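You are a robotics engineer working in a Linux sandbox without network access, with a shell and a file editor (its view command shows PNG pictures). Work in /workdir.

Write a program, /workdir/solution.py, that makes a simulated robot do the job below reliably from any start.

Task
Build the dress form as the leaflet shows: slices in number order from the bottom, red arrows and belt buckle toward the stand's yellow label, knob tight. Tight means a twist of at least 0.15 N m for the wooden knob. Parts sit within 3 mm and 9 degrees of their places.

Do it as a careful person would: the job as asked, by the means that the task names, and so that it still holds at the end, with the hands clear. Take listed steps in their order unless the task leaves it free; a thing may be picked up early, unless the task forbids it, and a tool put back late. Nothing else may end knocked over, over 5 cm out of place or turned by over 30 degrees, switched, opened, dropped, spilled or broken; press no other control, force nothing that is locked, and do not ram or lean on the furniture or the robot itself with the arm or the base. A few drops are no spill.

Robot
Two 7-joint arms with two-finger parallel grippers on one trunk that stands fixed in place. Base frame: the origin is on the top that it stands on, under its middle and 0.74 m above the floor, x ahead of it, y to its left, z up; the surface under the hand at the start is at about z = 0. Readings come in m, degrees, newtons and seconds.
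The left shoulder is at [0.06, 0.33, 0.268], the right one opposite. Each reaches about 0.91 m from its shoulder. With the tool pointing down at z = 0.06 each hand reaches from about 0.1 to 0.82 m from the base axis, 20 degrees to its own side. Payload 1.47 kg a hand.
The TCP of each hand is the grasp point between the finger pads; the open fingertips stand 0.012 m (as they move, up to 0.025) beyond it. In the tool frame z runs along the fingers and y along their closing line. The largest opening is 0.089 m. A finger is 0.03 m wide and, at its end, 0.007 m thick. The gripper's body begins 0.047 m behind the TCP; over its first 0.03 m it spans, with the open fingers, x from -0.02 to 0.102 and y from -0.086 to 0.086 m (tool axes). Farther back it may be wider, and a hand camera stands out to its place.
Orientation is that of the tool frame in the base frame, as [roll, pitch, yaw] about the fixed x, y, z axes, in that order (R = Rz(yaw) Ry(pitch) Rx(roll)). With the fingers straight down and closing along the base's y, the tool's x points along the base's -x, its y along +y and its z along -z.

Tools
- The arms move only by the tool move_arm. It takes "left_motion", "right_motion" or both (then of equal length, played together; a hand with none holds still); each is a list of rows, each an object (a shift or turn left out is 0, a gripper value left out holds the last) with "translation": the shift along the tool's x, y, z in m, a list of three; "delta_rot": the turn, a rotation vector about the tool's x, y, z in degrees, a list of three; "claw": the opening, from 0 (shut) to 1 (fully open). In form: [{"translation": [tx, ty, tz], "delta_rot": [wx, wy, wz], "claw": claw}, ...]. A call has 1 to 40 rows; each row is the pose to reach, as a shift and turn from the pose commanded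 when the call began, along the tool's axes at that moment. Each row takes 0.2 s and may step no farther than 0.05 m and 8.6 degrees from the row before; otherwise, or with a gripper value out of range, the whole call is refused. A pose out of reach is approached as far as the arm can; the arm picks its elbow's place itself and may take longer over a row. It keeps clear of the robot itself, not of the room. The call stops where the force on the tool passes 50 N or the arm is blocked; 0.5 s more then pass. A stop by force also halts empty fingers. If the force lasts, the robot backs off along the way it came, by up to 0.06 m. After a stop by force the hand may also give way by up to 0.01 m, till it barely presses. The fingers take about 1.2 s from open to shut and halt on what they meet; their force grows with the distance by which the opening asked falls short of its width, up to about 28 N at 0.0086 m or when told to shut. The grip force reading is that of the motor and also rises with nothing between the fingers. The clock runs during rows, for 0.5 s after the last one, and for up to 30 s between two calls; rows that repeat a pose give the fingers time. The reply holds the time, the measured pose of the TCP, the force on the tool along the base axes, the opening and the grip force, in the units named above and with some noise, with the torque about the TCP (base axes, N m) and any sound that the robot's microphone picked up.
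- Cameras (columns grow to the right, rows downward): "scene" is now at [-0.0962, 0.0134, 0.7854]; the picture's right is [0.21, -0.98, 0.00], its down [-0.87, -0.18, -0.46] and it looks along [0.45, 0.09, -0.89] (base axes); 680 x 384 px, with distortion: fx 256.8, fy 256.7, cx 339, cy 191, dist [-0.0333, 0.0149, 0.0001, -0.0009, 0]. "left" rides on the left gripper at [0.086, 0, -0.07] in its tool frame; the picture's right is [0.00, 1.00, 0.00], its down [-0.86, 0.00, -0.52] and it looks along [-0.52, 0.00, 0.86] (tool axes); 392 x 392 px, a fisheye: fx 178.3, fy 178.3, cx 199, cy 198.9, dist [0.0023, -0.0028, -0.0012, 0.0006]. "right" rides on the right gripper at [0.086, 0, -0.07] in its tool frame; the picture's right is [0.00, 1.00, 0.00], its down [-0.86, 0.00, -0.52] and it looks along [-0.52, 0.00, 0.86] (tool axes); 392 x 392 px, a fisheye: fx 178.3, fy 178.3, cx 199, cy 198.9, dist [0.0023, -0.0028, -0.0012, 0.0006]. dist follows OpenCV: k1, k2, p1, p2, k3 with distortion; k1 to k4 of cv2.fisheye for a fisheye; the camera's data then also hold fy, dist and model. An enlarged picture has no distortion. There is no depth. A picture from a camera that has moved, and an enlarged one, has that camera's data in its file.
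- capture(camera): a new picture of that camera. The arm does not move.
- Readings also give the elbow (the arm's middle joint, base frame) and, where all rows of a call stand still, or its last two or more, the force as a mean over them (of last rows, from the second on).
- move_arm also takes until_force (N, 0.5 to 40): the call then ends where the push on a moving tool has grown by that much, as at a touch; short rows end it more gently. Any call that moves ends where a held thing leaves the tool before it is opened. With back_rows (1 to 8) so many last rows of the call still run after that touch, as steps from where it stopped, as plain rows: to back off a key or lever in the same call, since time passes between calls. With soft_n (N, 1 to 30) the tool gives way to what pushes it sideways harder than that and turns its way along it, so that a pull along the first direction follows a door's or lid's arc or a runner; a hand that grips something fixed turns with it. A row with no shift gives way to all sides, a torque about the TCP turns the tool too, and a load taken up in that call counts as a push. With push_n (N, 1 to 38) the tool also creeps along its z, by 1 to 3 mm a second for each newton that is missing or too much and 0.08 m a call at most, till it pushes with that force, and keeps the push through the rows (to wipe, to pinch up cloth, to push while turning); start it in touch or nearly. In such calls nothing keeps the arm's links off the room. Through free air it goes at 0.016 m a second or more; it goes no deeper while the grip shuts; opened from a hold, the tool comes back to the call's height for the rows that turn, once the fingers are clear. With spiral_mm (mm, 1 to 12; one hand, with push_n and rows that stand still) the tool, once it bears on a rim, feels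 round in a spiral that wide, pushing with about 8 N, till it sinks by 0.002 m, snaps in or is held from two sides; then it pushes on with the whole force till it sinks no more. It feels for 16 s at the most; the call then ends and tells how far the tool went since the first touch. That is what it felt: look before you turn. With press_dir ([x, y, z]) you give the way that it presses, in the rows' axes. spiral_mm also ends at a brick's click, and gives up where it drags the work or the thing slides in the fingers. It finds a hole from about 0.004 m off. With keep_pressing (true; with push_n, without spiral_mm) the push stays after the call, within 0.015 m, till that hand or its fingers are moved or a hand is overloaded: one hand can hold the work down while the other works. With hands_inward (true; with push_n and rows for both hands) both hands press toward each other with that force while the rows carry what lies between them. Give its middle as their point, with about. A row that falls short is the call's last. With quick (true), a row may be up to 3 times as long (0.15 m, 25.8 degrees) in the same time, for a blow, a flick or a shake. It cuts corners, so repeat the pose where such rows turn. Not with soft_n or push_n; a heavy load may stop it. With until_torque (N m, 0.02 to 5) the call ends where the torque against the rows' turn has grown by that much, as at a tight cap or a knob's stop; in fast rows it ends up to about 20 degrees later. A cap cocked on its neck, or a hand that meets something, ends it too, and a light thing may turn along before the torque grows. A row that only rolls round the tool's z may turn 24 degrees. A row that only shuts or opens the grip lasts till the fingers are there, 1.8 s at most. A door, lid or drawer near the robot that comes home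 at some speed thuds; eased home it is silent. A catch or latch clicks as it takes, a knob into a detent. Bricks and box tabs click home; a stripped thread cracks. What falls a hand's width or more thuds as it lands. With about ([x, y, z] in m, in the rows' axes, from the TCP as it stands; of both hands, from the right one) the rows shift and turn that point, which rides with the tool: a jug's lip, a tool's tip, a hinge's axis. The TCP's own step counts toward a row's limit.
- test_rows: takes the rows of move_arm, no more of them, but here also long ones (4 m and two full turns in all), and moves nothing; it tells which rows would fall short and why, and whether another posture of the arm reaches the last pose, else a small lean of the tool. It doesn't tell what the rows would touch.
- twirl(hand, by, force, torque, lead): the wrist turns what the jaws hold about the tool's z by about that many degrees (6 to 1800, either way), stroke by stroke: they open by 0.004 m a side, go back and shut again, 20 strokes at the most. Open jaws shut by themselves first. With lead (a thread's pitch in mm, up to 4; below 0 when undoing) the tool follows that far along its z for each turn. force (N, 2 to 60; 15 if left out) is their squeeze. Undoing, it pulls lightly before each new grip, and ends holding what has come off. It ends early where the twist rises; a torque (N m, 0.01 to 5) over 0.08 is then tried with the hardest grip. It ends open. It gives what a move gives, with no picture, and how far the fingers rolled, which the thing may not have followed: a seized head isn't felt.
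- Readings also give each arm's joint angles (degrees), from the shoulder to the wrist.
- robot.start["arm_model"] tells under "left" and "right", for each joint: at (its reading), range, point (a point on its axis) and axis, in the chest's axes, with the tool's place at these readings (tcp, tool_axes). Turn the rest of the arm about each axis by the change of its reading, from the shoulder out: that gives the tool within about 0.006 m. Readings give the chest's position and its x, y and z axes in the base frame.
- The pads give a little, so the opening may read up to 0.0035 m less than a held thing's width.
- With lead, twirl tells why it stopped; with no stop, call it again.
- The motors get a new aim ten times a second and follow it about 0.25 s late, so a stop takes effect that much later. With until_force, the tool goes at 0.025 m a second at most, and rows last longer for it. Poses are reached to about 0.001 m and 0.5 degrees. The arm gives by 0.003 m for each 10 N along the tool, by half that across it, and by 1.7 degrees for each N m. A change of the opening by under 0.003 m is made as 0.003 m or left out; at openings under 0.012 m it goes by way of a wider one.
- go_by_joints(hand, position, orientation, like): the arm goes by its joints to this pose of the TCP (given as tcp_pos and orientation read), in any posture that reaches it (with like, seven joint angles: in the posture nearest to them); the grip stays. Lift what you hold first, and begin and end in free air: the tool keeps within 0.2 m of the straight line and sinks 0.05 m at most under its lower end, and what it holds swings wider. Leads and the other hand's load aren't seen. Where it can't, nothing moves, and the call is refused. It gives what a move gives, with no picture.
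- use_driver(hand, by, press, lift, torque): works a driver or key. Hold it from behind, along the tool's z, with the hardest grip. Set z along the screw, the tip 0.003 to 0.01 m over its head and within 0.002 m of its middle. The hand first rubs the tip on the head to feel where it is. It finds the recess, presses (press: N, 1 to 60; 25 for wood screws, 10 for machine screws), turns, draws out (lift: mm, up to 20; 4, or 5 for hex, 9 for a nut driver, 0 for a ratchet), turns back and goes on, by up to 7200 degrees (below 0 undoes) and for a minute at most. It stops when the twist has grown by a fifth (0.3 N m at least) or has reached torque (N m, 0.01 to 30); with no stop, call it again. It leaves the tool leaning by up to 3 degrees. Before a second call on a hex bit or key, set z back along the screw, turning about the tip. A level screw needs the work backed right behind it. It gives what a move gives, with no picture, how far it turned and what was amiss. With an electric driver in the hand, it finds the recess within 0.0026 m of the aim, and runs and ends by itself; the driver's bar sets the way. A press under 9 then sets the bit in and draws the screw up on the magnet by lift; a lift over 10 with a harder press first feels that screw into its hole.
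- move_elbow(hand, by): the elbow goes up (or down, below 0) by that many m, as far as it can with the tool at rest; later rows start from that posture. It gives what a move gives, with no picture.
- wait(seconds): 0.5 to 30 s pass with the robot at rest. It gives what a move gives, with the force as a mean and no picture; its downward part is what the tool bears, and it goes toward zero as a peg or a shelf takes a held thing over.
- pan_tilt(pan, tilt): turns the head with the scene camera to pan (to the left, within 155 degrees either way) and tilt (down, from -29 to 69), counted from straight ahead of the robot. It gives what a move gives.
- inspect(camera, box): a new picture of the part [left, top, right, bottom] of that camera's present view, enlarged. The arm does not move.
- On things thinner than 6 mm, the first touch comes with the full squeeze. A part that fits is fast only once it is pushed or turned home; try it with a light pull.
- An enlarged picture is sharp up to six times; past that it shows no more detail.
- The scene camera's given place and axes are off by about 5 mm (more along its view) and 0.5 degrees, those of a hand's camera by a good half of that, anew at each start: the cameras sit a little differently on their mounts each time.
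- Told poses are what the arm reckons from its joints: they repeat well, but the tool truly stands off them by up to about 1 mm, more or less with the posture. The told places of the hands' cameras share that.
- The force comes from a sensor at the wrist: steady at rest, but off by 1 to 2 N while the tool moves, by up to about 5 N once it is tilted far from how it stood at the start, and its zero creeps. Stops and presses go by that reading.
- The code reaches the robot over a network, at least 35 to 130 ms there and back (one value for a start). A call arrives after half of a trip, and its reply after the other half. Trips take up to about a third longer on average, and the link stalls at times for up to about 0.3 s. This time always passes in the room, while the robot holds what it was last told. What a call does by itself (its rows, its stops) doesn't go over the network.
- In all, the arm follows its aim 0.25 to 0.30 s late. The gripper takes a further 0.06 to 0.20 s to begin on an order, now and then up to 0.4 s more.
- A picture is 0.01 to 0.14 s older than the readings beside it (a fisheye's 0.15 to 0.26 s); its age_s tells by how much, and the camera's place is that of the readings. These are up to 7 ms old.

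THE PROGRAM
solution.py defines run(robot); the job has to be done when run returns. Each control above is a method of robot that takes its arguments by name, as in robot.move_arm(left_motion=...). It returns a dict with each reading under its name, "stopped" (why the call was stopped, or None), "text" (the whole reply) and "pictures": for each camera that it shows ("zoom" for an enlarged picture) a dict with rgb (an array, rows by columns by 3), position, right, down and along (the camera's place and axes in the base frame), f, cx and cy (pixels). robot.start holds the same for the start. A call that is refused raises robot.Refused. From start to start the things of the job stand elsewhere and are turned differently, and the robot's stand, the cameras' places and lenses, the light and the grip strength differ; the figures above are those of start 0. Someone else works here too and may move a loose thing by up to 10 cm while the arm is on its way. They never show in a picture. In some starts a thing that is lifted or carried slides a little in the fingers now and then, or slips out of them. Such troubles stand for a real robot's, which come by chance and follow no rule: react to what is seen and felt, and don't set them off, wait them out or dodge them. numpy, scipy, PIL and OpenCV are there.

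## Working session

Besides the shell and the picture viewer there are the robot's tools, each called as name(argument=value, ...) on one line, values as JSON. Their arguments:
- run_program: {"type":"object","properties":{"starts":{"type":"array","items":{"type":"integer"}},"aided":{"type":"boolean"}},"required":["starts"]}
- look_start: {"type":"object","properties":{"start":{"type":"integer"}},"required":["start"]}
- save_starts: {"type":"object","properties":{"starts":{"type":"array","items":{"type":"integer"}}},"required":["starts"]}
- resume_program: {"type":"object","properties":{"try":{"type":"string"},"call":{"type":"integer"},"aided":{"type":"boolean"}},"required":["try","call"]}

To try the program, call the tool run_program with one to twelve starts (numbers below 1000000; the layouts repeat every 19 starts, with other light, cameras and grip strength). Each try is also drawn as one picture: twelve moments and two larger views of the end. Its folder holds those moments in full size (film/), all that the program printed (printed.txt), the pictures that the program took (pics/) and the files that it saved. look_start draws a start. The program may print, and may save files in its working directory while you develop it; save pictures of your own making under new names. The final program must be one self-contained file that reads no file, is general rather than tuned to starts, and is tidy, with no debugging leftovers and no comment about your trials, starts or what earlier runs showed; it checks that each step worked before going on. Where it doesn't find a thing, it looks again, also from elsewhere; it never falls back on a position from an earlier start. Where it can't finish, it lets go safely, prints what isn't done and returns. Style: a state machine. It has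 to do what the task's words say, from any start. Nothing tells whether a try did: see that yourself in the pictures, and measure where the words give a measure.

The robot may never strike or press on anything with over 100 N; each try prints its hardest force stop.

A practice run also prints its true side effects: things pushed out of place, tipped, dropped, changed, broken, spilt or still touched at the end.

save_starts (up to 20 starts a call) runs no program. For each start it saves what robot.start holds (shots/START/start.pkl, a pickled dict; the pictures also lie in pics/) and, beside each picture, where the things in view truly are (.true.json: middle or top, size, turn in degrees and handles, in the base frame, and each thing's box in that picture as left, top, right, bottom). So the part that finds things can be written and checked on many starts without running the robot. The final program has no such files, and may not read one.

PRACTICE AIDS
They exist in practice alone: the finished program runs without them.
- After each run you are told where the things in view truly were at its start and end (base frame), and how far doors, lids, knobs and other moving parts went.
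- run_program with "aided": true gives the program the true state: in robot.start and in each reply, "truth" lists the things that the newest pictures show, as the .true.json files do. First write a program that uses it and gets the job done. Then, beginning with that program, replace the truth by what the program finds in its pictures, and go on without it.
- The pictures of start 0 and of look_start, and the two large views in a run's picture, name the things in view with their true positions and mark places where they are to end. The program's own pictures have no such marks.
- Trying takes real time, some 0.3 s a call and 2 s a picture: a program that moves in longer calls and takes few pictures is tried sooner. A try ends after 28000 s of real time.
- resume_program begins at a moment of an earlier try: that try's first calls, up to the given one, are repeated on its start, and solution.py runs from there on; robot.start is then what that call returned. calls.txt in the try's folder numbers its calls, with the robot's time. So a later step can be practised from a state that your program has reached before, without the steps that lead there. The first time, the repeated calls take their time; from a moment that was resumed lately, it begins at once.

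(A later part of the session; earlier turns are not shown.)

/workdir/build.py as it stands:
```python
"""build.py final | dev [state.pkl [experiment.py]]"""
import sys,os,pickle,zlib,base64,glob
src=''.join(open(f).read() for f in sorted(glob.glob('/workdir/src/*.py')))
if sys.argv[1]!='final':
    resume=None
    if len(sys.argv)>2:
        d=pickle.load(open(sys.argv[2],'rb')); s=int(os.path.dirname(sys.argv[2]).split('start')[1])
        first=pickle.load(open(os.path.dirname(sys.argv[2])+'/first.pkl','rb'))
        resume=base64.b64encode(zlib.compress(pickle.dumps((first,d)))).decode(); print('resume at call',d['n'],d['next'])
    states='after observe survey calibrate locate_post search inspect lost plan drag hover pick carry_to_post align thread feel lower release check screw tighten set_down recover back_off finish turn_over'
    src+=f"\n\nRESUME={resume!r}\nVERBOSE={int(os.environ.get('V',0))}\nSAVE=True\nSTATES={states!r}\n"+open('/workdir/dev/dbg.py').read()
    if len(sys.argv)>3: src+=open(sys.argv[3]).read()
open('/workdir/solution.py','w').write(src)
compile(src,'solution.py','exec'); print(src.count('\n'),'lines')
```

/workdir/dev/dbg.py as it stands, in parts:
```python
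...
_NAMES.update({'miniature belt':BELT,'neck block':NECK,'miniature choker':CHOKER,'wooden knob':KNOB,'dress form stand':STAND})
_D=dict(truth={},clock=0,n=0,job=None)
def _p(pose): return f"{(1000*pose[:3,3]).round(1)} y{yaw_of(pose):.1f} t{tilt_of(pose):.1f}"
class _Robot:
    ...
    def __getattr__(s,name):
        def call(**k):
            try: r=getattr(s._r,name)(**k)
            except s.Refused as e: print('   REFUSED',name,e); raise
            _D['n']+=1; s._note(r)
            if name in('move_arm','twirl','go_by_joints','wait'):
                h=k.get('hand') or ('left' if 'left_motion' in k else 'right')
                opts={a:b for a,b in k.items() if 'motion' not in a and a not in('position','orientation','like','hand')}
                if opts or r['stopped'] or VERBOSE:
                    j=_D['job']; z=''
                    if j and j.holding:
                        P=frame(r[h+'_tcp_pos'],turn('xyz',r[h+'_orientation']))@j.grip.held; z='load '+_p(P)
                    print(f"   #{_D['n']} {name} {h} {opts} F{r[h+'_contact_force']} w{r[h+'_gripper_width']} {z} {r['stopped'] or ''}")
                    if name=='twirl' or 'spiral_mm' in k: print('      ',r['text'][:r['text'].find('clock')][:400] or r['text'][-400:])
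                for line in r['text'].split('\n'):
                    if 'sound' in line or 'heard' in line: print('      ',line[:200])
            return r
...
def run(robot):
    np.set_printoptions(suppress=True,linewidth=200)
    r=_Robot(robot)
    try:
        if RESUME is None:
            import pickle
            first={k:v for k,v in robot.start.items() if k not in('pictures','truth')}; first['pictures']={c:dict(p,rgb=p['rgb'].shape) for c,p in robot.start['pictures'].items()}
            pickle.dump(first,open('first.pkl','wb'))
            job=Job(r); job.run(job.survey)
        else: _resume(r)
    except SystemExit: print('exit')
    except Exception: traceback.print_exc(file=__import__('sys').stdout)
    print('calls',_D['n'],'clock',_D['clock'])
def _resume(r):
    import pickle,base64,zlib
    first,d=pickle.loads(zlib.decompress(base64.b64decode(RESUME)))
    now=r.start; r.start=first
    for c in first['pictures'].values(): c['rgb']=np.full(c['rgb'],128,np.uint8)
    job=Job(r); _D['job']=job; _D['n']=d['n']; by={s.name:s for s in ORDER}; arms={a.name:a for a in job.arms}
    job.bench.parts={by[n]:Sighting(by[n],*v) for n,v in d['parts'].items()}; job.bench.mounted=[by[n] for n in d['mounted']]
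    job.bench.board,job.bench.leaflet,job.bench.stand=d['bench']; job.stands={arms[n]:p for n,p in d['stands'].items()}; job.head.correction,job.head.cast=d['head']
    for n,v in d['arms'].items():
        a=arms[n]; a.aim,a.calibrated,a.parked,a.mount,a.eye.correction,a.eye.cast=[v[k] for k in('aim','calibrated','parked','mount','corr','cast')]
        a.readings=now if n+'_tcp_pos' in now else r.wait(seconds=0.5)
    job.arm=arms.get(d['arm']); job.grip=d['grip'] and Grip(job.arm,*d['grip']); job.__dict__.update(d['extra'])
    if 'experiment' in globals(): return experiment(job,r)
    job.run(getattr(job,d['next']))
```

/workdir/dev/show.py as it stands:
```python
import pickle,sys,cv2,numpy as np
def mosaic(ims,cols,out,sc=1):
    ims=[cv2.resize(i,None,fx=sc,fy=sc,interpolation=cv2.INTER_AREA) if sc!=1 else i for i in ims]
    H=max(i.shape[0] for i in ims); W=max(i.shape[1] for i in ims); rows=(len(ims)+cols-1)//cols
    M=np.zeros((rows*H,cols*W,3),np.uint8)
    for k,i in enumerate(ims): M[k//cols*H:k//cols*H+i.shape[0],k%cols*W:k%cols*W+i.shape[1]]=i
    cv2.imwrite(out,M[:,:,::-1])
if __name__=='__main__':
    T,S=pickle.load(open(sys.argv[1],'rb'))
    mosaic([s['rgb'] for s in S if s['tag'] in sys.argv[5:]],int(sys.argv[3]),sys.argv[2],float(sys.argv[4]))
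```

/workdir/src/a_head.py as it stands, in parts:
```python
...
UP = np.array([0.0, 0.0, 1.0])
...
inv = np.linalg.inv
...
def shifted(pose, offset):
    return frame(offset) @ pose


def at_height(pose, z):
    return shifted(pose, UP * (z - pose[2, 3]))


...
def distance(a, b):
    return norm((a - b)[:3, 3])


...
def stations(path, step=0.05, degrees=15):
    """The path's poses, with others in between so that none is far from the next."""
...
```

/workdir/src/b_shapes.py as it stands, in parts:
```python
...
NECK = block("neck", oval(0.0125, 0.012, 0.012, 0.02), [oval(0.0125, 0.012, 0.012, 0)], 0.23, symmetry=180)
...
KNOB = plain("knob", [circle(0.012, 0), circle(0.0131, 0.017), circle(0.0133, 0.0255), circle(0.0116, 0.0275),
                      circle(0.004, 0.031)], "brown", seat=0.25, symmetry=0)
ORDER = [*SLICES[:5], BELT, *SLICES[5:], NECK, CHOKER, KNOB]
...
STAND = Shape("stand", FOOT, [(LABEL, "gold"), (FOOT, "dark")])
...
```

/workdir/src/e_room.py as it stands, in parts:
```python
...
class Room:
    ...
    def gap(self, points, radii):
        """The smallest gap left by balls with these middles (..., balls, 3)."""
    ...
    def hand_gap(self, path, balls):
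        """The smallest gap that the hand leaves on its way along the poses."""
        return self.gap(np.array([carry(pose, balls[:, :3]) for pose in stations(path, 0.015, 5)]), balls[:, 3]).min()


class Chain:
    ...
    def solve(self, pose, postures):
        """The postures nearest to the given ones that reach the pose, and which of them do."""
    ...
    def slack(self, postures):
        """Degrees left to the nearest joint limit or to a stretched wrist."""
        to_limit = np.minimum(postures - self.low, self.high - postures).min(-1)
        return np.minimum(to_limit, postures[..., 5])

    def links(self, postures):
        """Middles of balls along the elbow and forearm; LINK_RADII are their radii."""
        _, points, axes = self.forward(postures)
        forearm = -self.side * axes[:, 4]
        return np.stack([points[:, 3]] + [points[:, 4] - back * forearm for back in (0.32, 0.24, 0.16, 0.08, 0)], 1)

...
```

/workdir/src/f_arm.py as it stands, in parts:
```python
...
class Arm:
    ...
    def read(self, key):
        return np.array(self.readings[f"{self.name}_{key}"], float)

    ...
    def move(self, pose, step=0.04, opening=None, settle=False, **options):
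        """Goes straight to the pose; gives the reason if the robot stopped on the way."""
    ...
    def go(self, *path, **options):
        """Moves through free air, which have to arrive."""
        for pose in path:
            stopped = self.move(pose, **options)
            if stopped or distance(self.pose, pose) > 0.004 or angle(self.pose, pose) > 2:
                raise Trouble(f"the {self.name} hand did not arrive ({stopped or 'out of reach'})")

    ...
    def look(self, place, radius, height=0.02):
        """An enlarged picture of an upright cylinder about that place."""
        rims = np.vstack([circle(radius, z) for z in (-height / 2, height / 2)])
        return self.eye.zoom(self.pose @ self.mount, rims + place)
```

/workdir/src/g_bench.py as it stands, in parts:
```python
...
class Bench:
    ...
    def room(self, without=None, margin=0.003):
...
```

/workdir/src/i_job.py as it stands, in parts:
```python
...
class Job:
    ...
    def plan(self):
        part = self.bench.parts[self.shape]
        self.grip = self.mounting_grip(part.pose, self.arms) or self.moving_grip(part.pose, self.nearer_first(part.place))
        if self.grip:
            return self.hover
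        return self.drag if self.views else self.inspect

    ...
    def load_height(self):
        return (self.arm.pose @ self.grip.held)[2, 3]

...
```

```bash
cd /workdir; cat view/truth.txt | head -60; cat dev/vlib.py; cat dev/mos.py
```

```text
--- 0 [0.363, 0.4127, 0.3678] [180.0, 0.0, 180.0] [0.5051, -0.0035, 0.2643] [-180.0, 0.0, -180.0] [-0.0001, -0.0001, 0.2681] [11.9, 62.7] [-0.0962  0.0134  0.7854]
   dress form stand [0.286, 0.07, 0.138] [0.12, 0.12, 0.263] -90.0 0 [0.006, 0.269]
   hem slice [0.298, -0.055, 0.015] [0.088, 0.057, 0.018] -81.0 0 [0.006, 0.024]
   thigh slice [0.393, 0.195, 0.015] [0.088, 0.058, 0.018] -104.0 0 [0.006, 0.024]
   hip slice [0.299, -0.16, 0.015] [0.086, 0.057, 0.018] -85.0 0 [0.006, 0.024]
   high hip slice [0.203, 0.301, 0.015] [0.078, 0.052, 0.018] -72.0 0 [0.006, 0.024]
   waist slice [0.176, 0.027, 0.015] [0.057, 0.039, 0.018] 36.0 0 [0.006, 0.024]
   rib slice [0.247, 0.431, 0.013] [0.069, 0.049, 0.018] 176.0 11 [-0.001, 0.027]
   low bust slice [0.389, -0.181, 0.015] [0.077, 0.058, 0.018] 67.0 0 [0.006, 0.024]
   high bust slice [0.166, 0.18, 0.015] [0.082, 0.058, 0.018] 99.0 0 [0.006, 0.024]
   chest slice [0.389, -0.055, 0.015] [0.09, 0.052, 0.018] -72.0 0 [0.006, 0.024]
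   shoulder slice [0.296, 0.195, 0.015] [0.09, 0.041, 0.018] -97.0 0 [0.006, 0.024]
   miniature belt [0.3, 0.347, 0.012] [0.067, 0.051, 0.012] 161.0 0 [0.006, 0.018]
   neck block [0.43, 0.4, 0.016] [0.025, 0.024, 0.02] 42.0 0 [0.006, 0.026]
   miniature choker [0.21, -0.247, 0.011] [0.035, 0.035, 0.009] 163.0 0 [0.006, 0.015]
   wooden knob [0.128, -0.081, 0.016] [0.028, 0.028, 0.031] 34.0 0 [0.0, 0.031]
   dress form leaflet [0.551, 0.08, 0.133] [0.42, 0.193, 0.265] -91.0 0 [0.0, 0.265]
--- 1 [0.3762, 0.1085, 0.362] [180.0, 0.0, 180.0] [0.3375, -0.1988, 0.3601] [-180.0, 0.0, -180.0] [0.0, -0.0, 0.2681] [-0.7, 60.0] [-0.0916 -0.0009  0.7885]
   dress form stand [0.336, -0.03, 0.138] [0.12, 0.12, 0.263] -90.0 0 [0.006, 0.269]
   hem slice [0.446, -0.022, 0.015] [0.088, 0.057, 0.018] 87.0 0 [0.006, 0.024]
   thigh slice [0.443, 0.095, 0.015] [0.088, 0.058, 0.018] -104.0 0 [0.006, 0.024]
   hip slice [0.349, -0.26, 0.015] [0.086, 0.057, 0.018] -85.0 0 [0.006, 0.024]
   high hip slice [0.21, 0.134, 0.015] [0.078, 0.052, 0.018] -36.0 0 [0.006, 0.024]
   waist slice [0.202, -0.24, 0.014] [0.057, 0.039, 0.018] -70.0 15 [-0.002, 0.03]
   rib slice [0.218, 0.027, 0.015] [0.069, 0.049, 0.018] -48.0 0 [0.006, 0.024]
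   low bust slice [0.437, -0.259, 0.015] [0.077, 0.058, 0.018] -104.0 0 [0.006, 0.024]
   high bust slice [0.307, 0.255, 0.015] [0.082, 0.058, 0.018] -29.0 0 [0.006, 0.024]
   chest slice [0.439, -0.155, 0.015] [0.09, 0.052, 0.018] -72.0 0 [0.006, 0.024]
   shoulder slice [0.346, 0.095, 0.015] [0.09, 0.041, 0.018] -97.0 0 [0.006, 0.024]
   miniature belt [0.44, 0.2, 0.012] [0.067, 0.051, 0.012] -98.0 0 [0.006, 0.018]
   neck block [0.414, 0.307, 0.016] [0.025, 0.024, 0.02] 60.0 0 [0.006, 0.026]
   miniature choker [0.347, -0.394, 0.008] [0.035, 0.035, 0.009] 113.0 11 [-0.001, 0.017]
   wooden knob [0.167, -0.145, 0.016] [0.028, 0.028, 0.031] 84.0 0 [0.0, 0.031]
   dress form leaflet [0.6, -0.043, 0.133] [0.42, 0.193, 0.265] -90.0 0 [0.0, 0.265]
--- 2 [0.3835, 0.4082, 0.2981] [-180.0, 0.0, -179.9] [0.3872, -0.0574, 0.3209] [-180.0, 0.0, -179.9] [-0.0001, 0.0002, 0.2681] [9.0, 62.3] [-0.0952  0.0102  0.7857]
   dress form stand [0.286, 0.07, 0.138] [0.12, 0.12, 0.263] -90.0 0 [0.006, 0.269]
   hem slice [0.298, -0.055, 0.015] [0.088, 0.057, 0.018] -81.0 0 [0.006, 0.024]
   thigh slice [0.393, 0.195, 0.015] [0.088, 0.058, 0.018] -104.0 0 [0.006, 0.024]
   hip slice [0.299, -0.16, 0.015] [0.086, 0.057, 0.018] -85.0 0 [0.006, 0.024]
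   high hip slice [0.255, 0.42, 0.015] [0.078, 0.052, 0.018] -1.0 0 [0.006, 0.024]
   waist slice [0.165, -0.025, 0.015] [0.057, 0.039, 0.018] 166.0 0 [0.006, 0.024]
   rib slice [0.259, 0.301, 0.015] [0.069, 0.049, 0.018] 102.0 0 [0.006, 0.024]
   low bust slice [0.387, -0.159, 0.015] [0.077, 0.058, 0.018] -104.0 0 [0.006, 0.024]
   high bust slice [0.153, 0.085, 0.015] [0.082, 0.058, 0.018] -33.0 9 [-0.002, 0.031]
   chest slice [0.389, -0.055, 0.015] [0.09, 0.052, 0.018] -72.0 0 [0.006, 0.024]
   shoulder slice [0.296, 0.195, 0.015] [0.09, 0.041, 0.018] -97.0 0 [0.006, 0.024]
   miniature belt [0.401, 0.337, 0.012] [0.067, 0.051, 0.012] 3.0 0 [0.006, 0.018]
   neck block [0.411, 0.407, 0.016] [0.025, 0.024, 0.02] -14.0 0 [0.006, 0.026]
   miniature choker [0.294, -0.318, 0.005] [0.035, 0.035, 0.009] 62.0 0 [0.0, 0.009]
   wooden knob [0.227, -0.147, 0.022] [0.028, 0.028, 0.031] 113.0 0 [0.006, 0.037]
   blue denim shorts [0.331, 0.606, 0.033] [[0.177, 0.568, 0.015], [0.377, 0.481, 0.004], [0.493, 0.66, 0.004], [0.24, 0.717, 0.006]] 0.113 [[0.404, 0.667, 0.001], [0.287, 0.652, 0.001], [0.28, 0.586, 0.003], [0.453, 0.541, 0.006]] 0.24 [0.291, 0.51, 0.001]
--- 3 [0.4509, 0.102, 0.2616] [179.9, -0.1, 179.9] [0.368, -0.281, 0.3193] [-179.9, 0.1, 180.0] [-0.0001, 0.0003, 0.268] [-8.7, 60.2] [-0.0925 -0.0104  0.7883]
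   dress form stand [0.336, -0.08, 0.138] [0.12, 0.12, 0.263] -90.0 0 [0.006, 0.269]
   hem slice [0.348, -0.205, 0.015] [0.088, 0.057, 0.018] -81.0 0 [0.006, 0.024]
   thigh slice [0.443, 0.045, 0.015] [0.088, 0.058, 0.018] -104.0 0 [0.006, 0.024]
   hip slice [0.333, -0.331, 0.015] [0.086, 0.057, 0.018] 100.0 0 [0.006, 0.024]
   high hip slice [0.211, 0.173, 0.015] [0.078, 0.052, 0.018] 120.0 0 [0.006, 0.024]
   waist slice [0.132, -0.219, 0.009] [0.057, 0.039, 0.018] -15.0 0 [0.0, 0.018]
   rib slice [0.216, 0.029, 0.015] [0.069, 0.049, 0.018] -30.0 0 [0.006, 0.024]
   low bust slice [0.437, -0.309, 0.015] [0.077, 0.058, 0.018] -104.0 0 [0.006, 0.024]
import pickle,sys,os
_src=''.join(open('/workdir/src/'+f).read() for f in sorted(os.listdir('/workdir/src')) if f[0] in os.environ.get('PARTS','abcd'))
exec(compile(_src,'sol','exec'))
sys.path.insert(0,'/workdir/dev')
from show import mosaic
NAMES=dict(zip(['hem slice','thigh slice','hip slice','high hip slice','waist slice','rib slice','low bust slice','high bust slice','chest slice','shoulder slice'],SLICES))
NAMES.update({'miniature belt':BELT,'neck block':NECK,'miniature choker':CHOKER,'wooden knob':KNOB})
class FakeEye:
    def __init__(s,start,name):
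        s.name=name; s.correction=np.eye(4)
        im=pickle.load(open(f'/workdir/shots/{start%19}/start.pkl','rb'))['pictures'][name]['rgb'].reshape(-1,3).astype(float)
        g=im[(im.min(1)>40)&(im.max(1)<235)]; s.cast=np.median(g/g[:,1:2],0)
def true_pose(t,shape):
    P=level(t['centre'],t['yaw']); return P@frame(-shape.middle)
def draw(view,pic,items):
    im=pic['rgb'].copy()
    for shape,pose in items:
        for pts,tone in shape.outlines:
            h=cv2.convexHull(view.project(carry(pose,pts)).astype(np.float32))
            cv2.polylines(im,[np.round(h*16).astype(np.int32)],True,(0,255,0),1,cv2.LINE_AA,4)
    return im
import sys, cv2, numpy as np
# mos.py out cols scale files...
out,cols,sc=sys.argv[1],int(sys.argv[2]),float(sys.argv[3])
ims=[]
for f in sys.argv[4:]:
    im=cv2.imread(f); im=cv2.resize(im,None,fx=sc,fy=sc,interpolation=cv2.INTER_AREA if sc<1 else cv2.INTER_CUBIC)
    cv2.putText(im,f.split('/')[-1][:-4],(4,14),0,0.45,(0,255,255),1); ims.append(im)
H=max(i.shape[0] for i in ims); W=max(i.shape[1] for i in ims)
rows=(len(ims)+cols-1)//cols
M=np.zeros((rows*H,cols*W,3),np.uint8)
for k,i in enumerate(ims): M[k//cols*H:k//cols*H+i.shape[0],k%cols*W:k%cols*W+i.shape[1]]=i
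cv2.imwrite(out,M)
```

```bash
cd /workdir; python - <<'E'
s=open('dev/dbg.py').read()
s=s.replace("_D=dict(truth={},clock=0,n=0,job=None)","""_D=dict(truth={},clock=0,n=0,job=None,troubles=[])
_say=print
_LOG=open('log.txt','w')
def print(*a,**k):
    k.pop('file',None); _say(*a,file=_LOG,flush=True,**k)
    t=' '.join(map(str,a))
    if any(w in t for w in('TROUBLE','Not done','is built','REFUSED','Traceback','Error','calls ')): _say(f"[{_D['clock']:.0f}s #{_D['n']}]",t.strip()[:170])""")
s=s.replace("except s.Refused as e: print('   REFUSED',name,e); raise","except s.Refused as e: _D['n']+=1; print('   REFUSED',name,e); raise")
s=s.replace("except Exception: traceback.print_exc(file=__import__('sys').stdout)","except Exception: print(traceback.format_exc()); _say(traceback.format_exc()[-600:])")
open('dev/dbg.py','w').write(s)
E
cat > dev/x_neck.py <<'E'

def experiment(job,r):
    st=job.choose
    for k in range(5):
        st=st()
        print('next',st.__name__)
        if job.grip and st==job.plan and k>2: break
    g=job.grip; a=g.arm; room=job.bench.room(without=NECK,margin=0.001)
    print('posture',a.posture,'plan',a.plan(g.approach,room),'gap',room.hand_gap(g.approach,g.balls))
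    p=a.posture
    for pose in stations([a.aim]+g.approach,0.03,20):
        p,ok=a.chain.solve(pose,p); L=a.chain.links(p)
        print(p.round(0),ok,a.chain.slack(p),room.gap(L,a.chain.LINK_RADII),L[0,0])
    print(a.chain.low,a.chain.high)
E
python build.py dev runs/013_start14/state_350.pkl dev/x_neck.py
```

```text
resume at call 350 choose
1523 lines
```

resume_program(try="013_start14", call=350, aided=true)

```text
start 14: the program ran to its end; ended at 588 s after 1 calls; force stops 0; side effects: none; picture: runs/014_start14/film.png
truly, at the start (base frame, m): dress form stand middle [0.336, 0.02, 0.138], turned -90.0 degrees; hem slice middle [0.348, -0.105, 0.015], turned -81.0 degrees; thigh slice middle [0.443, 0.145, 0.015], turned -104.0 degrees; hip slice middle [0.349, -0.21, 0.015], turned -85.0 degrees; high hip slice middle [0.258, 0.22, 0.015], turned 101.0 degrees; waist slice middle [0.266, -0.148, 0.015], turned 42.0 degrees; rib slice middle [0.208, 0.106, 0.015], turned -58.0 degrees; low bust slice middle [0.437, -0.209, 0.015], turned -104.0 degrees; high bust slice middle [0.342, 0.25, 0.015], turned -85.0 degrees; chest slice middle [0.439, -0.105, 0.015], turned -72.0 degrees; shoulder slice middle [0.346, 0.145, 0.015], turned -97.0 degrees; miniature belt middle [0.432, 0.29, 0.012], turned -99.0 degrees; neck block middle [0.315, 0.367, 0.016], turned 77.0 degrees; miniature choker middle [0.426, -0.378, 0.005], turned -147.0 degrees; wooden knob middle [0.098, -0.188, 0.016], turned -13.0 degrees; dress form board middle [0.346, 0.02, 0.003], turned -90.0 degrees
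truly, at the end (base frame, m): dress form stand middle [0.336, 0.02, 0.138], turned -90.0 degrees; hem slice middle [0.338, 0.021, 0.065], turned -90.0 degrees; thigh slice middle [0.339, 0.02, 0.083], turned -90.0 degrees; hip slice middle [0.339, 0.021, 0.101], turned -90.0 degrees; high hip slice middle [0.338, 0.021, 0.119], turned -90.0 degrees; waist slice middle [0.336, 0.021, 0.137], turned -90.0 degrees; rib slice middle [0.335, 0.02, 0.154], turned -90.0 degrees; low bust slice middle [0.332, 0.021, 0.172], turned -90.0 degrees; high bust slice middle [0.332, 0.02, 0.19], turned -90.0 degrees; chest slice middle [0.334, 0.02, 0.208], turned -90.0 degrees; shoulder slice middle [0.512, 0.049, 0.019], turned 97.0 degrees; miniature belt middle [0.335, 0.02, 0.134], turned -90.0 degrees; neck block middle [0.315, 0.367, 0.016], turned 77.0 degrees; miniature choker middle [0.426, -0.378, 0.005], turned -147.0 degrees; wooden knob middle [0.098, -0.188, 0.016], turned -13.0 degrees; dress form board middle [0.346, 0.02, 0.003], turned -90.0 degrees
[588s #351] Traceback (most recent call last):
  File "solution.py", line 1492, in run
    else: _resume(r)
          ~~~~~~~^^^
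  File "solution.py", line 1508, in _resume
    if 'e
~~~~~~~~~~~~~~~~~~~~~^^^^^^^^^^^^^^^^^^^^^^^^
  File "solution.py", line 1018, in view_from_elsewhere
    arm.travel([pose], self.bench.room(), balls)
    ~~~~~~~~~~^^^^^^^^^^^^^^^^^^^^^^^^^^^^^^^^^^
  File "solution.py", line 755, in travel
    self.rise()
    ~~~~~~~~~^^
  File "solution.py", line 710, in rise
    self.go(at_height(self.aim, TRAVEL_HEIGHT))
    ~~~~~~~^^^^^^^^^^^^^^^^^^^^^^^^^^^^^^^^^^^^
  File "solution.py", line 703, in go
    raise Trouble(f"the {self.name} hand did not arrive ({stopped or 'out of reach'})")
<run_path>.Trouble: the left hand did not arrive (out of reach)

[588s #351] calls 351 clock 588.2
```

```bash
cd /workdir; cat runs/014_start14/log.txt | cut -c1-200 | head -20; wc -l runs/014_start14/calls.txt; grep -n -i "refus" runs/013_start14/calls.txt runs/013_start14/printed.txt runs/014_start14/calls.txt| cut -c1-250; head -3 runs/014_start14/calls.txt; tail -3 runs/014_start14/calls.txt
```

```text
next inspect
[587s #350] inspect neck a0
Traceback (most recent call last):
  File "solution.py", line 1492, in run
    else: _resume(r)
          ~~~~~~~^^^
  File "solution.py", line 1508, in _resume
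    if 'experiment' in globals(): return experiment(job,r)
                                         ~~~~~~~~~~^^^^^^^
  File "solution.py", line 1514, in experiment
    st=st()
  File "solution.py", line 1462, in g
    r=f(self,*a)
  File "solution.py", line 1132, in inspect
    if not any(self.view_from_elsewhere(arm, place, self.views) for arm in self.nearer_first(place)):
           ~~~^^^^^^^^^^^^^^^^^^^^^^^^^^^^^^^^^^^^^^^^^^^^^^^^^^^^^^^^^^^^^^^^^^^^^^^^^^^^^^^^^^^^^^
  File "solution.py", line 1132, in <genexpr>
    if not any(self.view_from_elsewhere(arm, place, self.views) for arm in self.nearer_first(place)):
               ~~~~~~~~~~~~~~~~~~~~~~~~^^^^^^^^^^^^^^^^^^^^^^^^
  File "solution.py", line 1018, in view_from_elsewhere
351 runs/014_start14/calls.txt
runs/013_start14/printed.txt:97:   REFUSED go_by_joints it found no way there; nothing moved
1 1.1 s move_arm
2 1.9 s move_arm
3 6.5 s go_by_joints
349 587.1 s move_arm
350 587.1 s inspect
351 588.2 s move_arm
```

View /workdir/runs/014_start14/film.png

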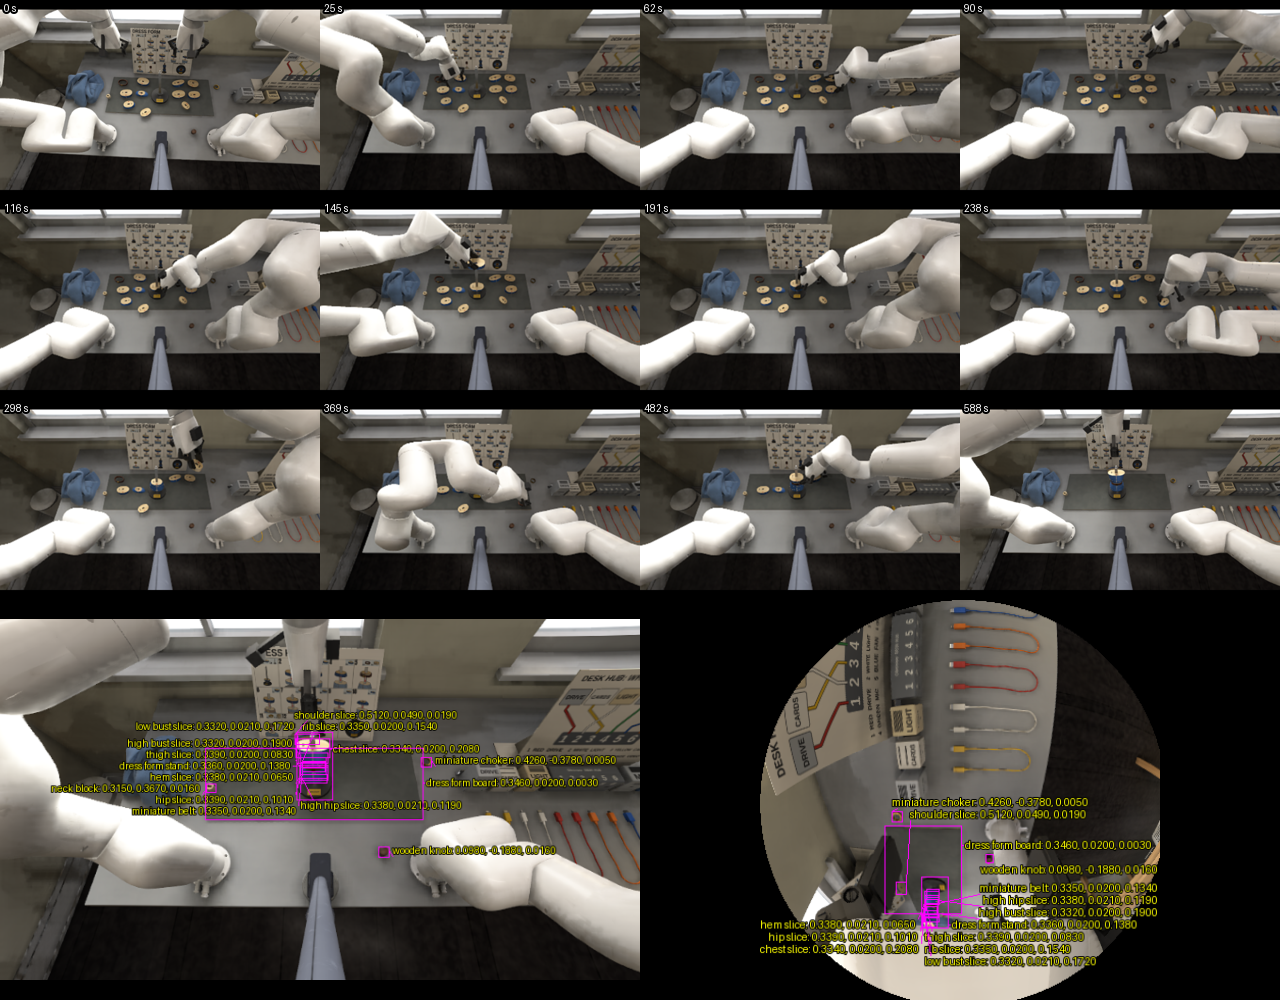

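```bash
cd /workdir; python - <<'E'
s=open('dev/dbg.py').read()
s=s.replace("        a.readings=now if n+'_tcp_pos' in now else r.wait(seconds=0.5)\n","        a.readings=now if n+'_tcp_pos' in now else r.wait(seconds=0.5)\n        print('resume',n,_p(a.aim),_p(a.pose))\n        if distance(a.aim,a.pose)>0.002: a.aim=a.pose\n")
open('dev/dbg.py','w').write(s)
E
python build.py dev runs/013_start14/state_350.pkl dev/x_neck.py
```

```text
resume at call 350 choose
1525 lines
```

resume_program(try="013_start14", call=350, aided=true)

```text
start 14: the program ran to its end; ended at 602 s after 8 calls; force stops 0; side effects: none; picture: runs/015_start14/film.png
truly, at the start (base frame, m): dress form stand middle [0.336, 0.02, 0.138], turned -90.0 degrees; hem slice middle [0.348, -0.105, 0.015], turned -81.0 degrees; thigh slice middle [0.443, 0.145, 0.015], turned -104.0 degrees; hip slice middle [0.349, -0.21, 0.015], turned -85.0 degrees; high hip slice middle [0.258, 0.22, 0.015], turned 101.0 degrees; waist slice middle [0.266, -0.148, 0.015], turned 42.0 degrees; rib slice middle [0.208, 0.106, 0.015], turned -58.0 degrees; low bust slice middle [0.437, -0.209, 0.015], turned -104.0 degrees; high bust slice middle [0.342, 0.25, 0.015], turned -85.0 degrees; chest slice middle [0.439, -0.105, 0.015], turned -72.0 degrees; shoulder slice middle [0.346, 0.145, 0.015], turned -97.0 degrees; miniature belt middle [0.432, 0.29, 0.012], turned -99.0 degrees; neck block middle [0.315, 0.367, 0.016], turned 77.0 degrees; miniature choker middle [0.426, -0.378, 0.005], turned -147.0 degrees; wooden knob middle [0.098, -0.188, 0.016], turned -13.0 degrees; dress form board middle [0.346, 0.02, 0.003], turned -90.0 degrees
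truly, at the end (base frame, m): dress form stand middle [0.336, 0.02, 0.138], turned -90.0 degrees; hem slice middle [0.338, 0.021, 0.065], turned -90.0 degrees; thigh slice middle [0.339, 0.02, 0.083], turned -90.0 degrees; hip slice middle [0.339, 0.021, 0.101], turned -90.0 degrees; high hip slice middle [0.338, 0.021, 0.119], turned -90.0 degrees; rib slice middle [0.335, 0.02, 0.154], turned -90.0 degrees; low bust slice middle [0.332, 0.021, 0.172], turned -90.0 degrees; high bust slice middle [0.332, 0.02, 0.19], turned -90.0 degrees; chest slice middle [0.334, 0.02, 0.208], turned -90.0 degrees; shoulder slice middle [0.512, 0.049, 0.019], turned 97.0 degrees; miniature belt middle [0.335, 0.02, 0.134], turned -90.0 degrees; neck block middle [0.315, 0.367, 0.016], turned 77.0 degrees; miniature choker middle [0.426, -0.378, 0.005], turned -147.0 degrees; wooden knob middle [0.098, -0.188, 0.016], turned -13.0 degrees; blue denim shorts middle [0.381, 0.556, 0.033], its own corners (two of the hem, then the upper outer ends) [[0.454, 0.617, 0.001], [0.337, 0.602, 0.001], [0.33, 0.536, 0.003], [0.503, 0.491, 0.006]], the middle of its top edge [0.341, 0.46, 0.001], 24% lying open; dress form board middle [0.346, 0.02, 0.003], turned -90.0 degrees
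[602s #358] calls 358 clock 601.8
```

```bash
cd /workdir; cut -c1-220 runs/015_start14/log.txt
```

```text
resume left [337.1  21.5 341.9] y-162.9 t179.5 [339.2  22.2 356.9] y-142.0 t179.8
resume right [ 200. -640.  420.] y0.0 t180.0 [ 199.9 -639.9  419.8] y0.0 t179.9
next inspect
[587s #350] inspect neck a0
   #354 observe True q1.00 [314.8 367.9   6.7] y76.8 t0.0 ERR [-0.2  0.9  0.7] y-0 t0
next plan
[594s #354] plan neck a0
   grip left lean 0 head -13
next hover
[594s #354] hover neck a0
   #358 observe True q1.00 [315.1 366.7   7.3] y76.8 t0.0 ERR [ 0.1 -0.3  1.3] y-0 t0
next plan
posture [[ 40.6 -53.5 -50.7 162.9 -43.1  65.3  12.7]] plan (np.float64(0.529156456487294), array([ 49.85324482, -53.44677452, -29.67900375, 125.02870828, -24.12700355, 103.28195891,  12.20502128])) gap 0.0033771939028679
[[ 41. -53. -51. 163. -43.  65.  13.]] [ True] [18.1298232] [0.00940258] [-0.07752156  0.50104361  0.46937533]
[[ 41. -53. -51. 163. -43.  65.  13.]] [ True] [17.98310095] [0.0087248] [-0.07718829  0.50087251  0.46974734]
[[ 41. -50. -55. 165. -46.  60.  14.]] [ True] [16.08852032] [0.00075367] [-0.0666196   0.49698305  0.47966165]
[[ 42. -46. -59. 166. -50.  54.  15.]] [ True] [14.67607495] [-0.00220957] [-0.05076437  0.49176774  0.49221732]
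[[ 45. -40. -65. 167. -53.  47.  16.]] [ True] [13.79958469] [0.00051982] [-0.02821838  0.48438548  0.50692503]
[[ 49. -33. -72. 168. -56.  38.  17.]] [ True] [13.48240143] [0.00347287] [0.00253515 0.47301965 0.5228203 ]
[-175. -116. -175.   -3. -175.  -95. -175.] [175. 118. 175. 181. 175. 178. 175.]
calls 358 clock 601.8
```

```bash
cd /workdir; cat > dev/x_knob.py <<'E'

def experiment(job,r):
    job.bench.mounted=list(ORDER[:-1])
    st=job.choose
    while st.__name__!='screw': st=st()
    arm=job.arm; seat=job.seat
    tool=lambda z: at_height(seat,z)@inv(job.grip.held)
    print('held',(1000*job.grip.held[:3,3]).round(1),'posture',arm.posture)
    arm.go(tool(0.274),settle=True); print(arm.read('contact_force'),arm.read('torque'))
    arm.move(tool(0.254),step=0.001,until_force=4)
    arm.move(shifted(arm.aim,-0.001*UP),settle=True); print(job.load_height(),arm.read('contact_force'),arm.read('torque'))
    print(arm.readings['text'])
    for k in range(4):
        arm.readings=r.twirl(hand=arm.name,by=720,force=15,torque=0.22,lead=1.0)
        print(arm.readings['text']); print({k:v for k,v in arm.readings.items() if k not in('text','truth','pictures')})
        arm.aim=arm.pose
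        v=arm.look(seat[:3,3]+[0,0,0.015],0.03,0.05)
        print(_D['truth'][KNOB],_D['truth'][STAND])
        if arm.readings['stopped']: break
E
python build.py dev runs/013_start14/state_350.pkl dev/x_knob.py
```

```text
resume at call 350 choose
1530 lines
```

resume_program(try="013_start14", call=350, aided=true)

```text
start 14: the program ran to its end; ended at 647 s after 25 calls; force stops 0; side effects: form knob is still touched; picture: runs/016_start14/film.png
truly, at the start (base frame, m): dress form stand middle [0.336, 0.02, 0.138], turned -90.0 degrees; hem slice middle [0.348, -0.105, 0.015], turned -81.0 degrees; thigh slice middle [0.443, 0.145, 0.015], turned -104.0 degrees; hip slice middle [0.349, -0.21, 0.015], turned -85.0 degrees; high hip slice middle [0.258, 0.22, 0.015], turned 101.0 degrees; waist slice middle [0.266, -0.148, 0.015], turned 42.0 degrees; rib slice middle [0.208, 0.106, 0.015], turned -58.0 degrees; low bust slice middle [0.437, -0.209, 0.015], turned -104.0 degrees; high bust slice middle [0.342, 0.25, 0.015], turned -85.0 degrees; chest slice middle [0.439, -0.105, 0.015], turned -72.0 degrees; shoulder slice middle [0.346, 0.145, 0.015], turned -97.0 degrees; miniature belt middle [0.432, 0.29, 0.012], turned -99.0 degrees; neck block middle [0.315, 0.367, 0.016], turned 77.0 degrees; miniature choker middle [0.426, -0.378, 0.005], turned -147.0 degrees; wooden knob middle [0.098, -0.188, 0.016], turned -13.0 degrees; dress form board middle [0.346, 0.02, 0.003], turned -90.0 degrees
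truly, at the end (base frame, m): dress form stand middle [0.336, 0.02, 0.138], turned -90.0 degrees; hem slice middle [0.338, 0.02, 0.065], turned -90.0 degrees; thigh slice middle [0.339, 0.02, 0.083], turned -90.0 degrees; hip slice middle [0.339, 0.02, 0.101], turned -91.0 degrees; high hip slice middle [0.338, 0.02, 0.119], turned -90.0 degrees; rib slice middle [0.335, 0.02, 0.154], turned -90.0 degrees; low bust slice middle [0.332, 0.02, 0.172], turned -90.0 degrees; high bust slice middle [0.332, 0.02, 0.19], turned -90.0 degrees; chest slice middle [0.334, 0.02, 0.208], turned -90.0 degrees; shoulder slice middle [0.512, 0.049, 0.019], turned 97.0 degrees; miniature belt middle [0.334, 0.019, 0.134], turned -91.0 degrees; neck block middle [0.315, 0.367, 0.016], turned 77.0 degrees; miniature choker middle [0.426, -0.378, 0.005], turned -147.0 degrees; wooden knob middle [0.336, 0.02, 0.277], turned -33.0 degrees; dress form board middle [0.346, 0.02, 0.003], turned -90.0 degrees; dress form leaflet middle [0.618, 0.013, 0.133], turned -92.0 degrees
[647s #375] calls 375 clock 646.6
```

```bash
cd /workdir; cut -c1-700 runs/016_start14/log.txt | head -120
```

```text
resume left [337.1  21.5 341.9] y-162.9 t179.5 [339.2  22.2 356.9] y-142.0 t179.8
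resume right [ 200. -640.  420.] y0.0 t180.0 [ 199.9 -639.9  419.8] y0.0 t179.9
[587s #350] inspect knob a0
   #355 observe True q1.00 [  98.7 -186.7    2.5] y-1.0 t0.0 ERR [0.7 1.3 2. ] y0 t0
[596s #355] plan knob a0
   grip left lean 28 head 29
[596s #355] hover knob a0
   #360 observe True q0.78 [  99.9 -187.1    2.4] y-1.1 t0.0 ERR [1.9 0.9 1.9] y0 t0
   final [  99.1 -186.7    2.2] y-1.3 t0.0 q0.72 ERR [1.1 1.3 1.7] y0 t0
[608s #360] pick knob a0
   #363 move_arm left {'until_force': 6} F[1.1, 0.7, -0.7] w0.0428  
   width 0.0269 expected 0.0266
[616s #366] carry_to_post knob a0
   #370 measure_load knob q0.60 [337.8  20.3 288. ] y0.9 t0.4 moved [ 0.9  0.3 -1. ] [ 0.3 -0.2 -0. ] ERR [1.8 0.2 1.5] y0 t0
held [15.9  0.2 39.3] posture [[ 43.5  -4.7 -10.  107.2  24.3  90.2  61.8]]
[ 0.9  0.8 -1. ] [-0.13  0.18  0.  ]
   #372 move_arm left {'until_force': 4} F[1.7, 2.1, -1.0] w0.0269 load [337.6  21.1 263.1] y0.8 t0.0 stopped in row 13 (left hand): the force on the tool changed by as much as was asked; the commanded pose now lies on the row's line, as far along as the tool got
0.2630577950038531 [2.4 3.8 0.9] [-0.08  0.16  0.  ]
clock: 627.9
left_tcp_pos: [0.3413, 0.0235, 0.3052]
left_orientation: [179.8, 28.2, 30.7]
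left_contact_force: [2.4, 3.8, 0.9]
left_mean force: [2.57, 3.83, 0.87]
left_torque: [-0.08, 0.16, 0.0]
left_gripper_width: 0.0269
left_finger_force: 27.6
left_joint angles: [43.3, -4.5, -9.8, 111.1, 24.6, 86.6, 60.0]
left_elbow: [0.0868, 0.317, 0.564]
right_tcp_pos: [0.2002, -0.6395, 0.4195]
right_orientation: [-179.9, -0.2, -89.8]
right_contact_force: [-0.1, 0.2, -0.4]
right_mean force: [-0.24, 0.17, -0.39]
right_torque: [-0.03, -0.01, -0.01]
right_gripper_width: 0.0888
right_finger_force: 0.0
right_joint angles: [11.3, -44.0, -43.5, 106.3, -30.1, 106.2, 57.6]
right_elbow: [-0.1059, -0.4, 0.505]
left joints allow a turn about the tool's z of: [230.0, -110.0]
chest position: [-0.0001, 0.0, 0.2681]
chest axes: [[1.0, 0.0, 0.0], [0.0, 1.0, 0.0], [0.0, 0.0, 1.0]]
head pan, tilt: [0.0, 64.1]
   #374 twirl left {'by': 720, 'force': 15, 'torque': 0.22, 'lead': 1.0} F[0.8, 1.2, 0.1] w0.0 load [345.   26.5 272.7] y1.8 t1.0 the grip shut on nothing
       .16, -0.42]
right_torque: [-0.01, -0.03, -0.01]
right_gripper_width: 0.0888
right_finger_force: 0.1
right_joint angles: [11.3, -44.0, -43.5, 106.3, -30.1, 106.2, 57.5]
right_elbow: [-0.1059, -0.4, 0.505]
chest position: [-0.0001, 0.0, 0.2681]
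chest axes: [[1.0, 0.0, 0.0], [0.0, 1.0, 0.0], [0.0, 0.0, 1.0]]
head pan, tilt: [0.0, 64.1]
fingers rolled: 40.0
strokes: 1
stopped: the grip shut on nothing
clock: 646.6
left_tcp_pos: [0.3485, 0.0286, 0.3149]
left_orientation: [-179.6, 27.5, 32.0]
left_contact_force: [0.8, 1.2, 0.1]
left_mean force: [2.2, 0.89, 1.68]
left_torque: [-0.13, 0.14, 0.01]
left_gripper_width: 0.0
left_finger_force: 22.8
left_joint angles: [40.3, -4.3, -7.8, 109.1, 24.0, 88.2, 61.0]
left_elbow: [0.0879, 0.3159, 0.5639]
right_tcp_pos: [0.2001, -0.6395, 0.4194]
right_orientation: [-179.9, -0.2, -89.8]
right_contact_force: [-0.2, 0.1, -0.4]
right_mean force: [-0.26, 0.16, -0.42]
right_torque: [-0.01, -0.03, -0.01]
right_gripper_width: 0.0888
right_finger_force: 0.1
right_joint angles: [11.3, -44.0, -43.5, 106.3, -30.1, 106.2, 57.5]
right_elbow: [-0.1059, -0.4, 0.505]
chest position: [-0.0001, 0.0, 0.2681]
chest axes: [[1.0, 0.0, 0.0], [0.0, 1.0, 0.0], [0.0, 0.0, 1.0]]
head pan, tilt: [0.0, 64.1]
fingers rolled: 40.0
strokes: 1
stopped: the grip shut on nothing
{'stopped': 'the grip shut on nothing', 'clock': 646.6, 'left_tcp_pos': [0.3485, 0.0286, 0.3149], 'left_orientation': [-179.6, 27.5, 32.0], 'left_contact_force': [0.8, 1.2, 0.1], 'left_mean force': [2.2, 0.89, 1.68], 'left_torque': [-0.13, 0.14, 0.01], 'left_gripper_width': 0.0, 'left_finger_force': 22.8, 'left_joint angles': [40.3, -4.3, -7.8, 109.1, 24.0, 88.2, 61.0], 'left_elbow': [0.0879, 0.3159, 0.5639], 'right_tcp_pos': [0.2001, -0.6395, 0.4194], 'right_orientation': [-179.9, -0.2, -89.8], 'right_contact_force': [-0.2, 0.1, -0.4], 'right_mean force': [-0.26, 0.16, -0.42], 'right_torque': [-0.01, -0.03, -0.01], 'right_gripper_width': 0.0888, 'right_finger_force': 0.1, 'right_joint angle
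{'name': 'wooden knob', 'centre': [0.336, 0.02, 0.277], 'size': [0.028, 0.028, 0.031], 'yaw': -33.0, 'tilt': 0, 'foot_top_z': [0.262, 0.293]} {'name': 'dress form stand', 'centre': [0.336, 0.02, 0.138], 'size': [0.12, 0.12, 0.263], 'yaw': -90.0, 'tilt': 0, 'foot_top_z': [0.006, 0.269]}
calls 375 clock 646.6
```

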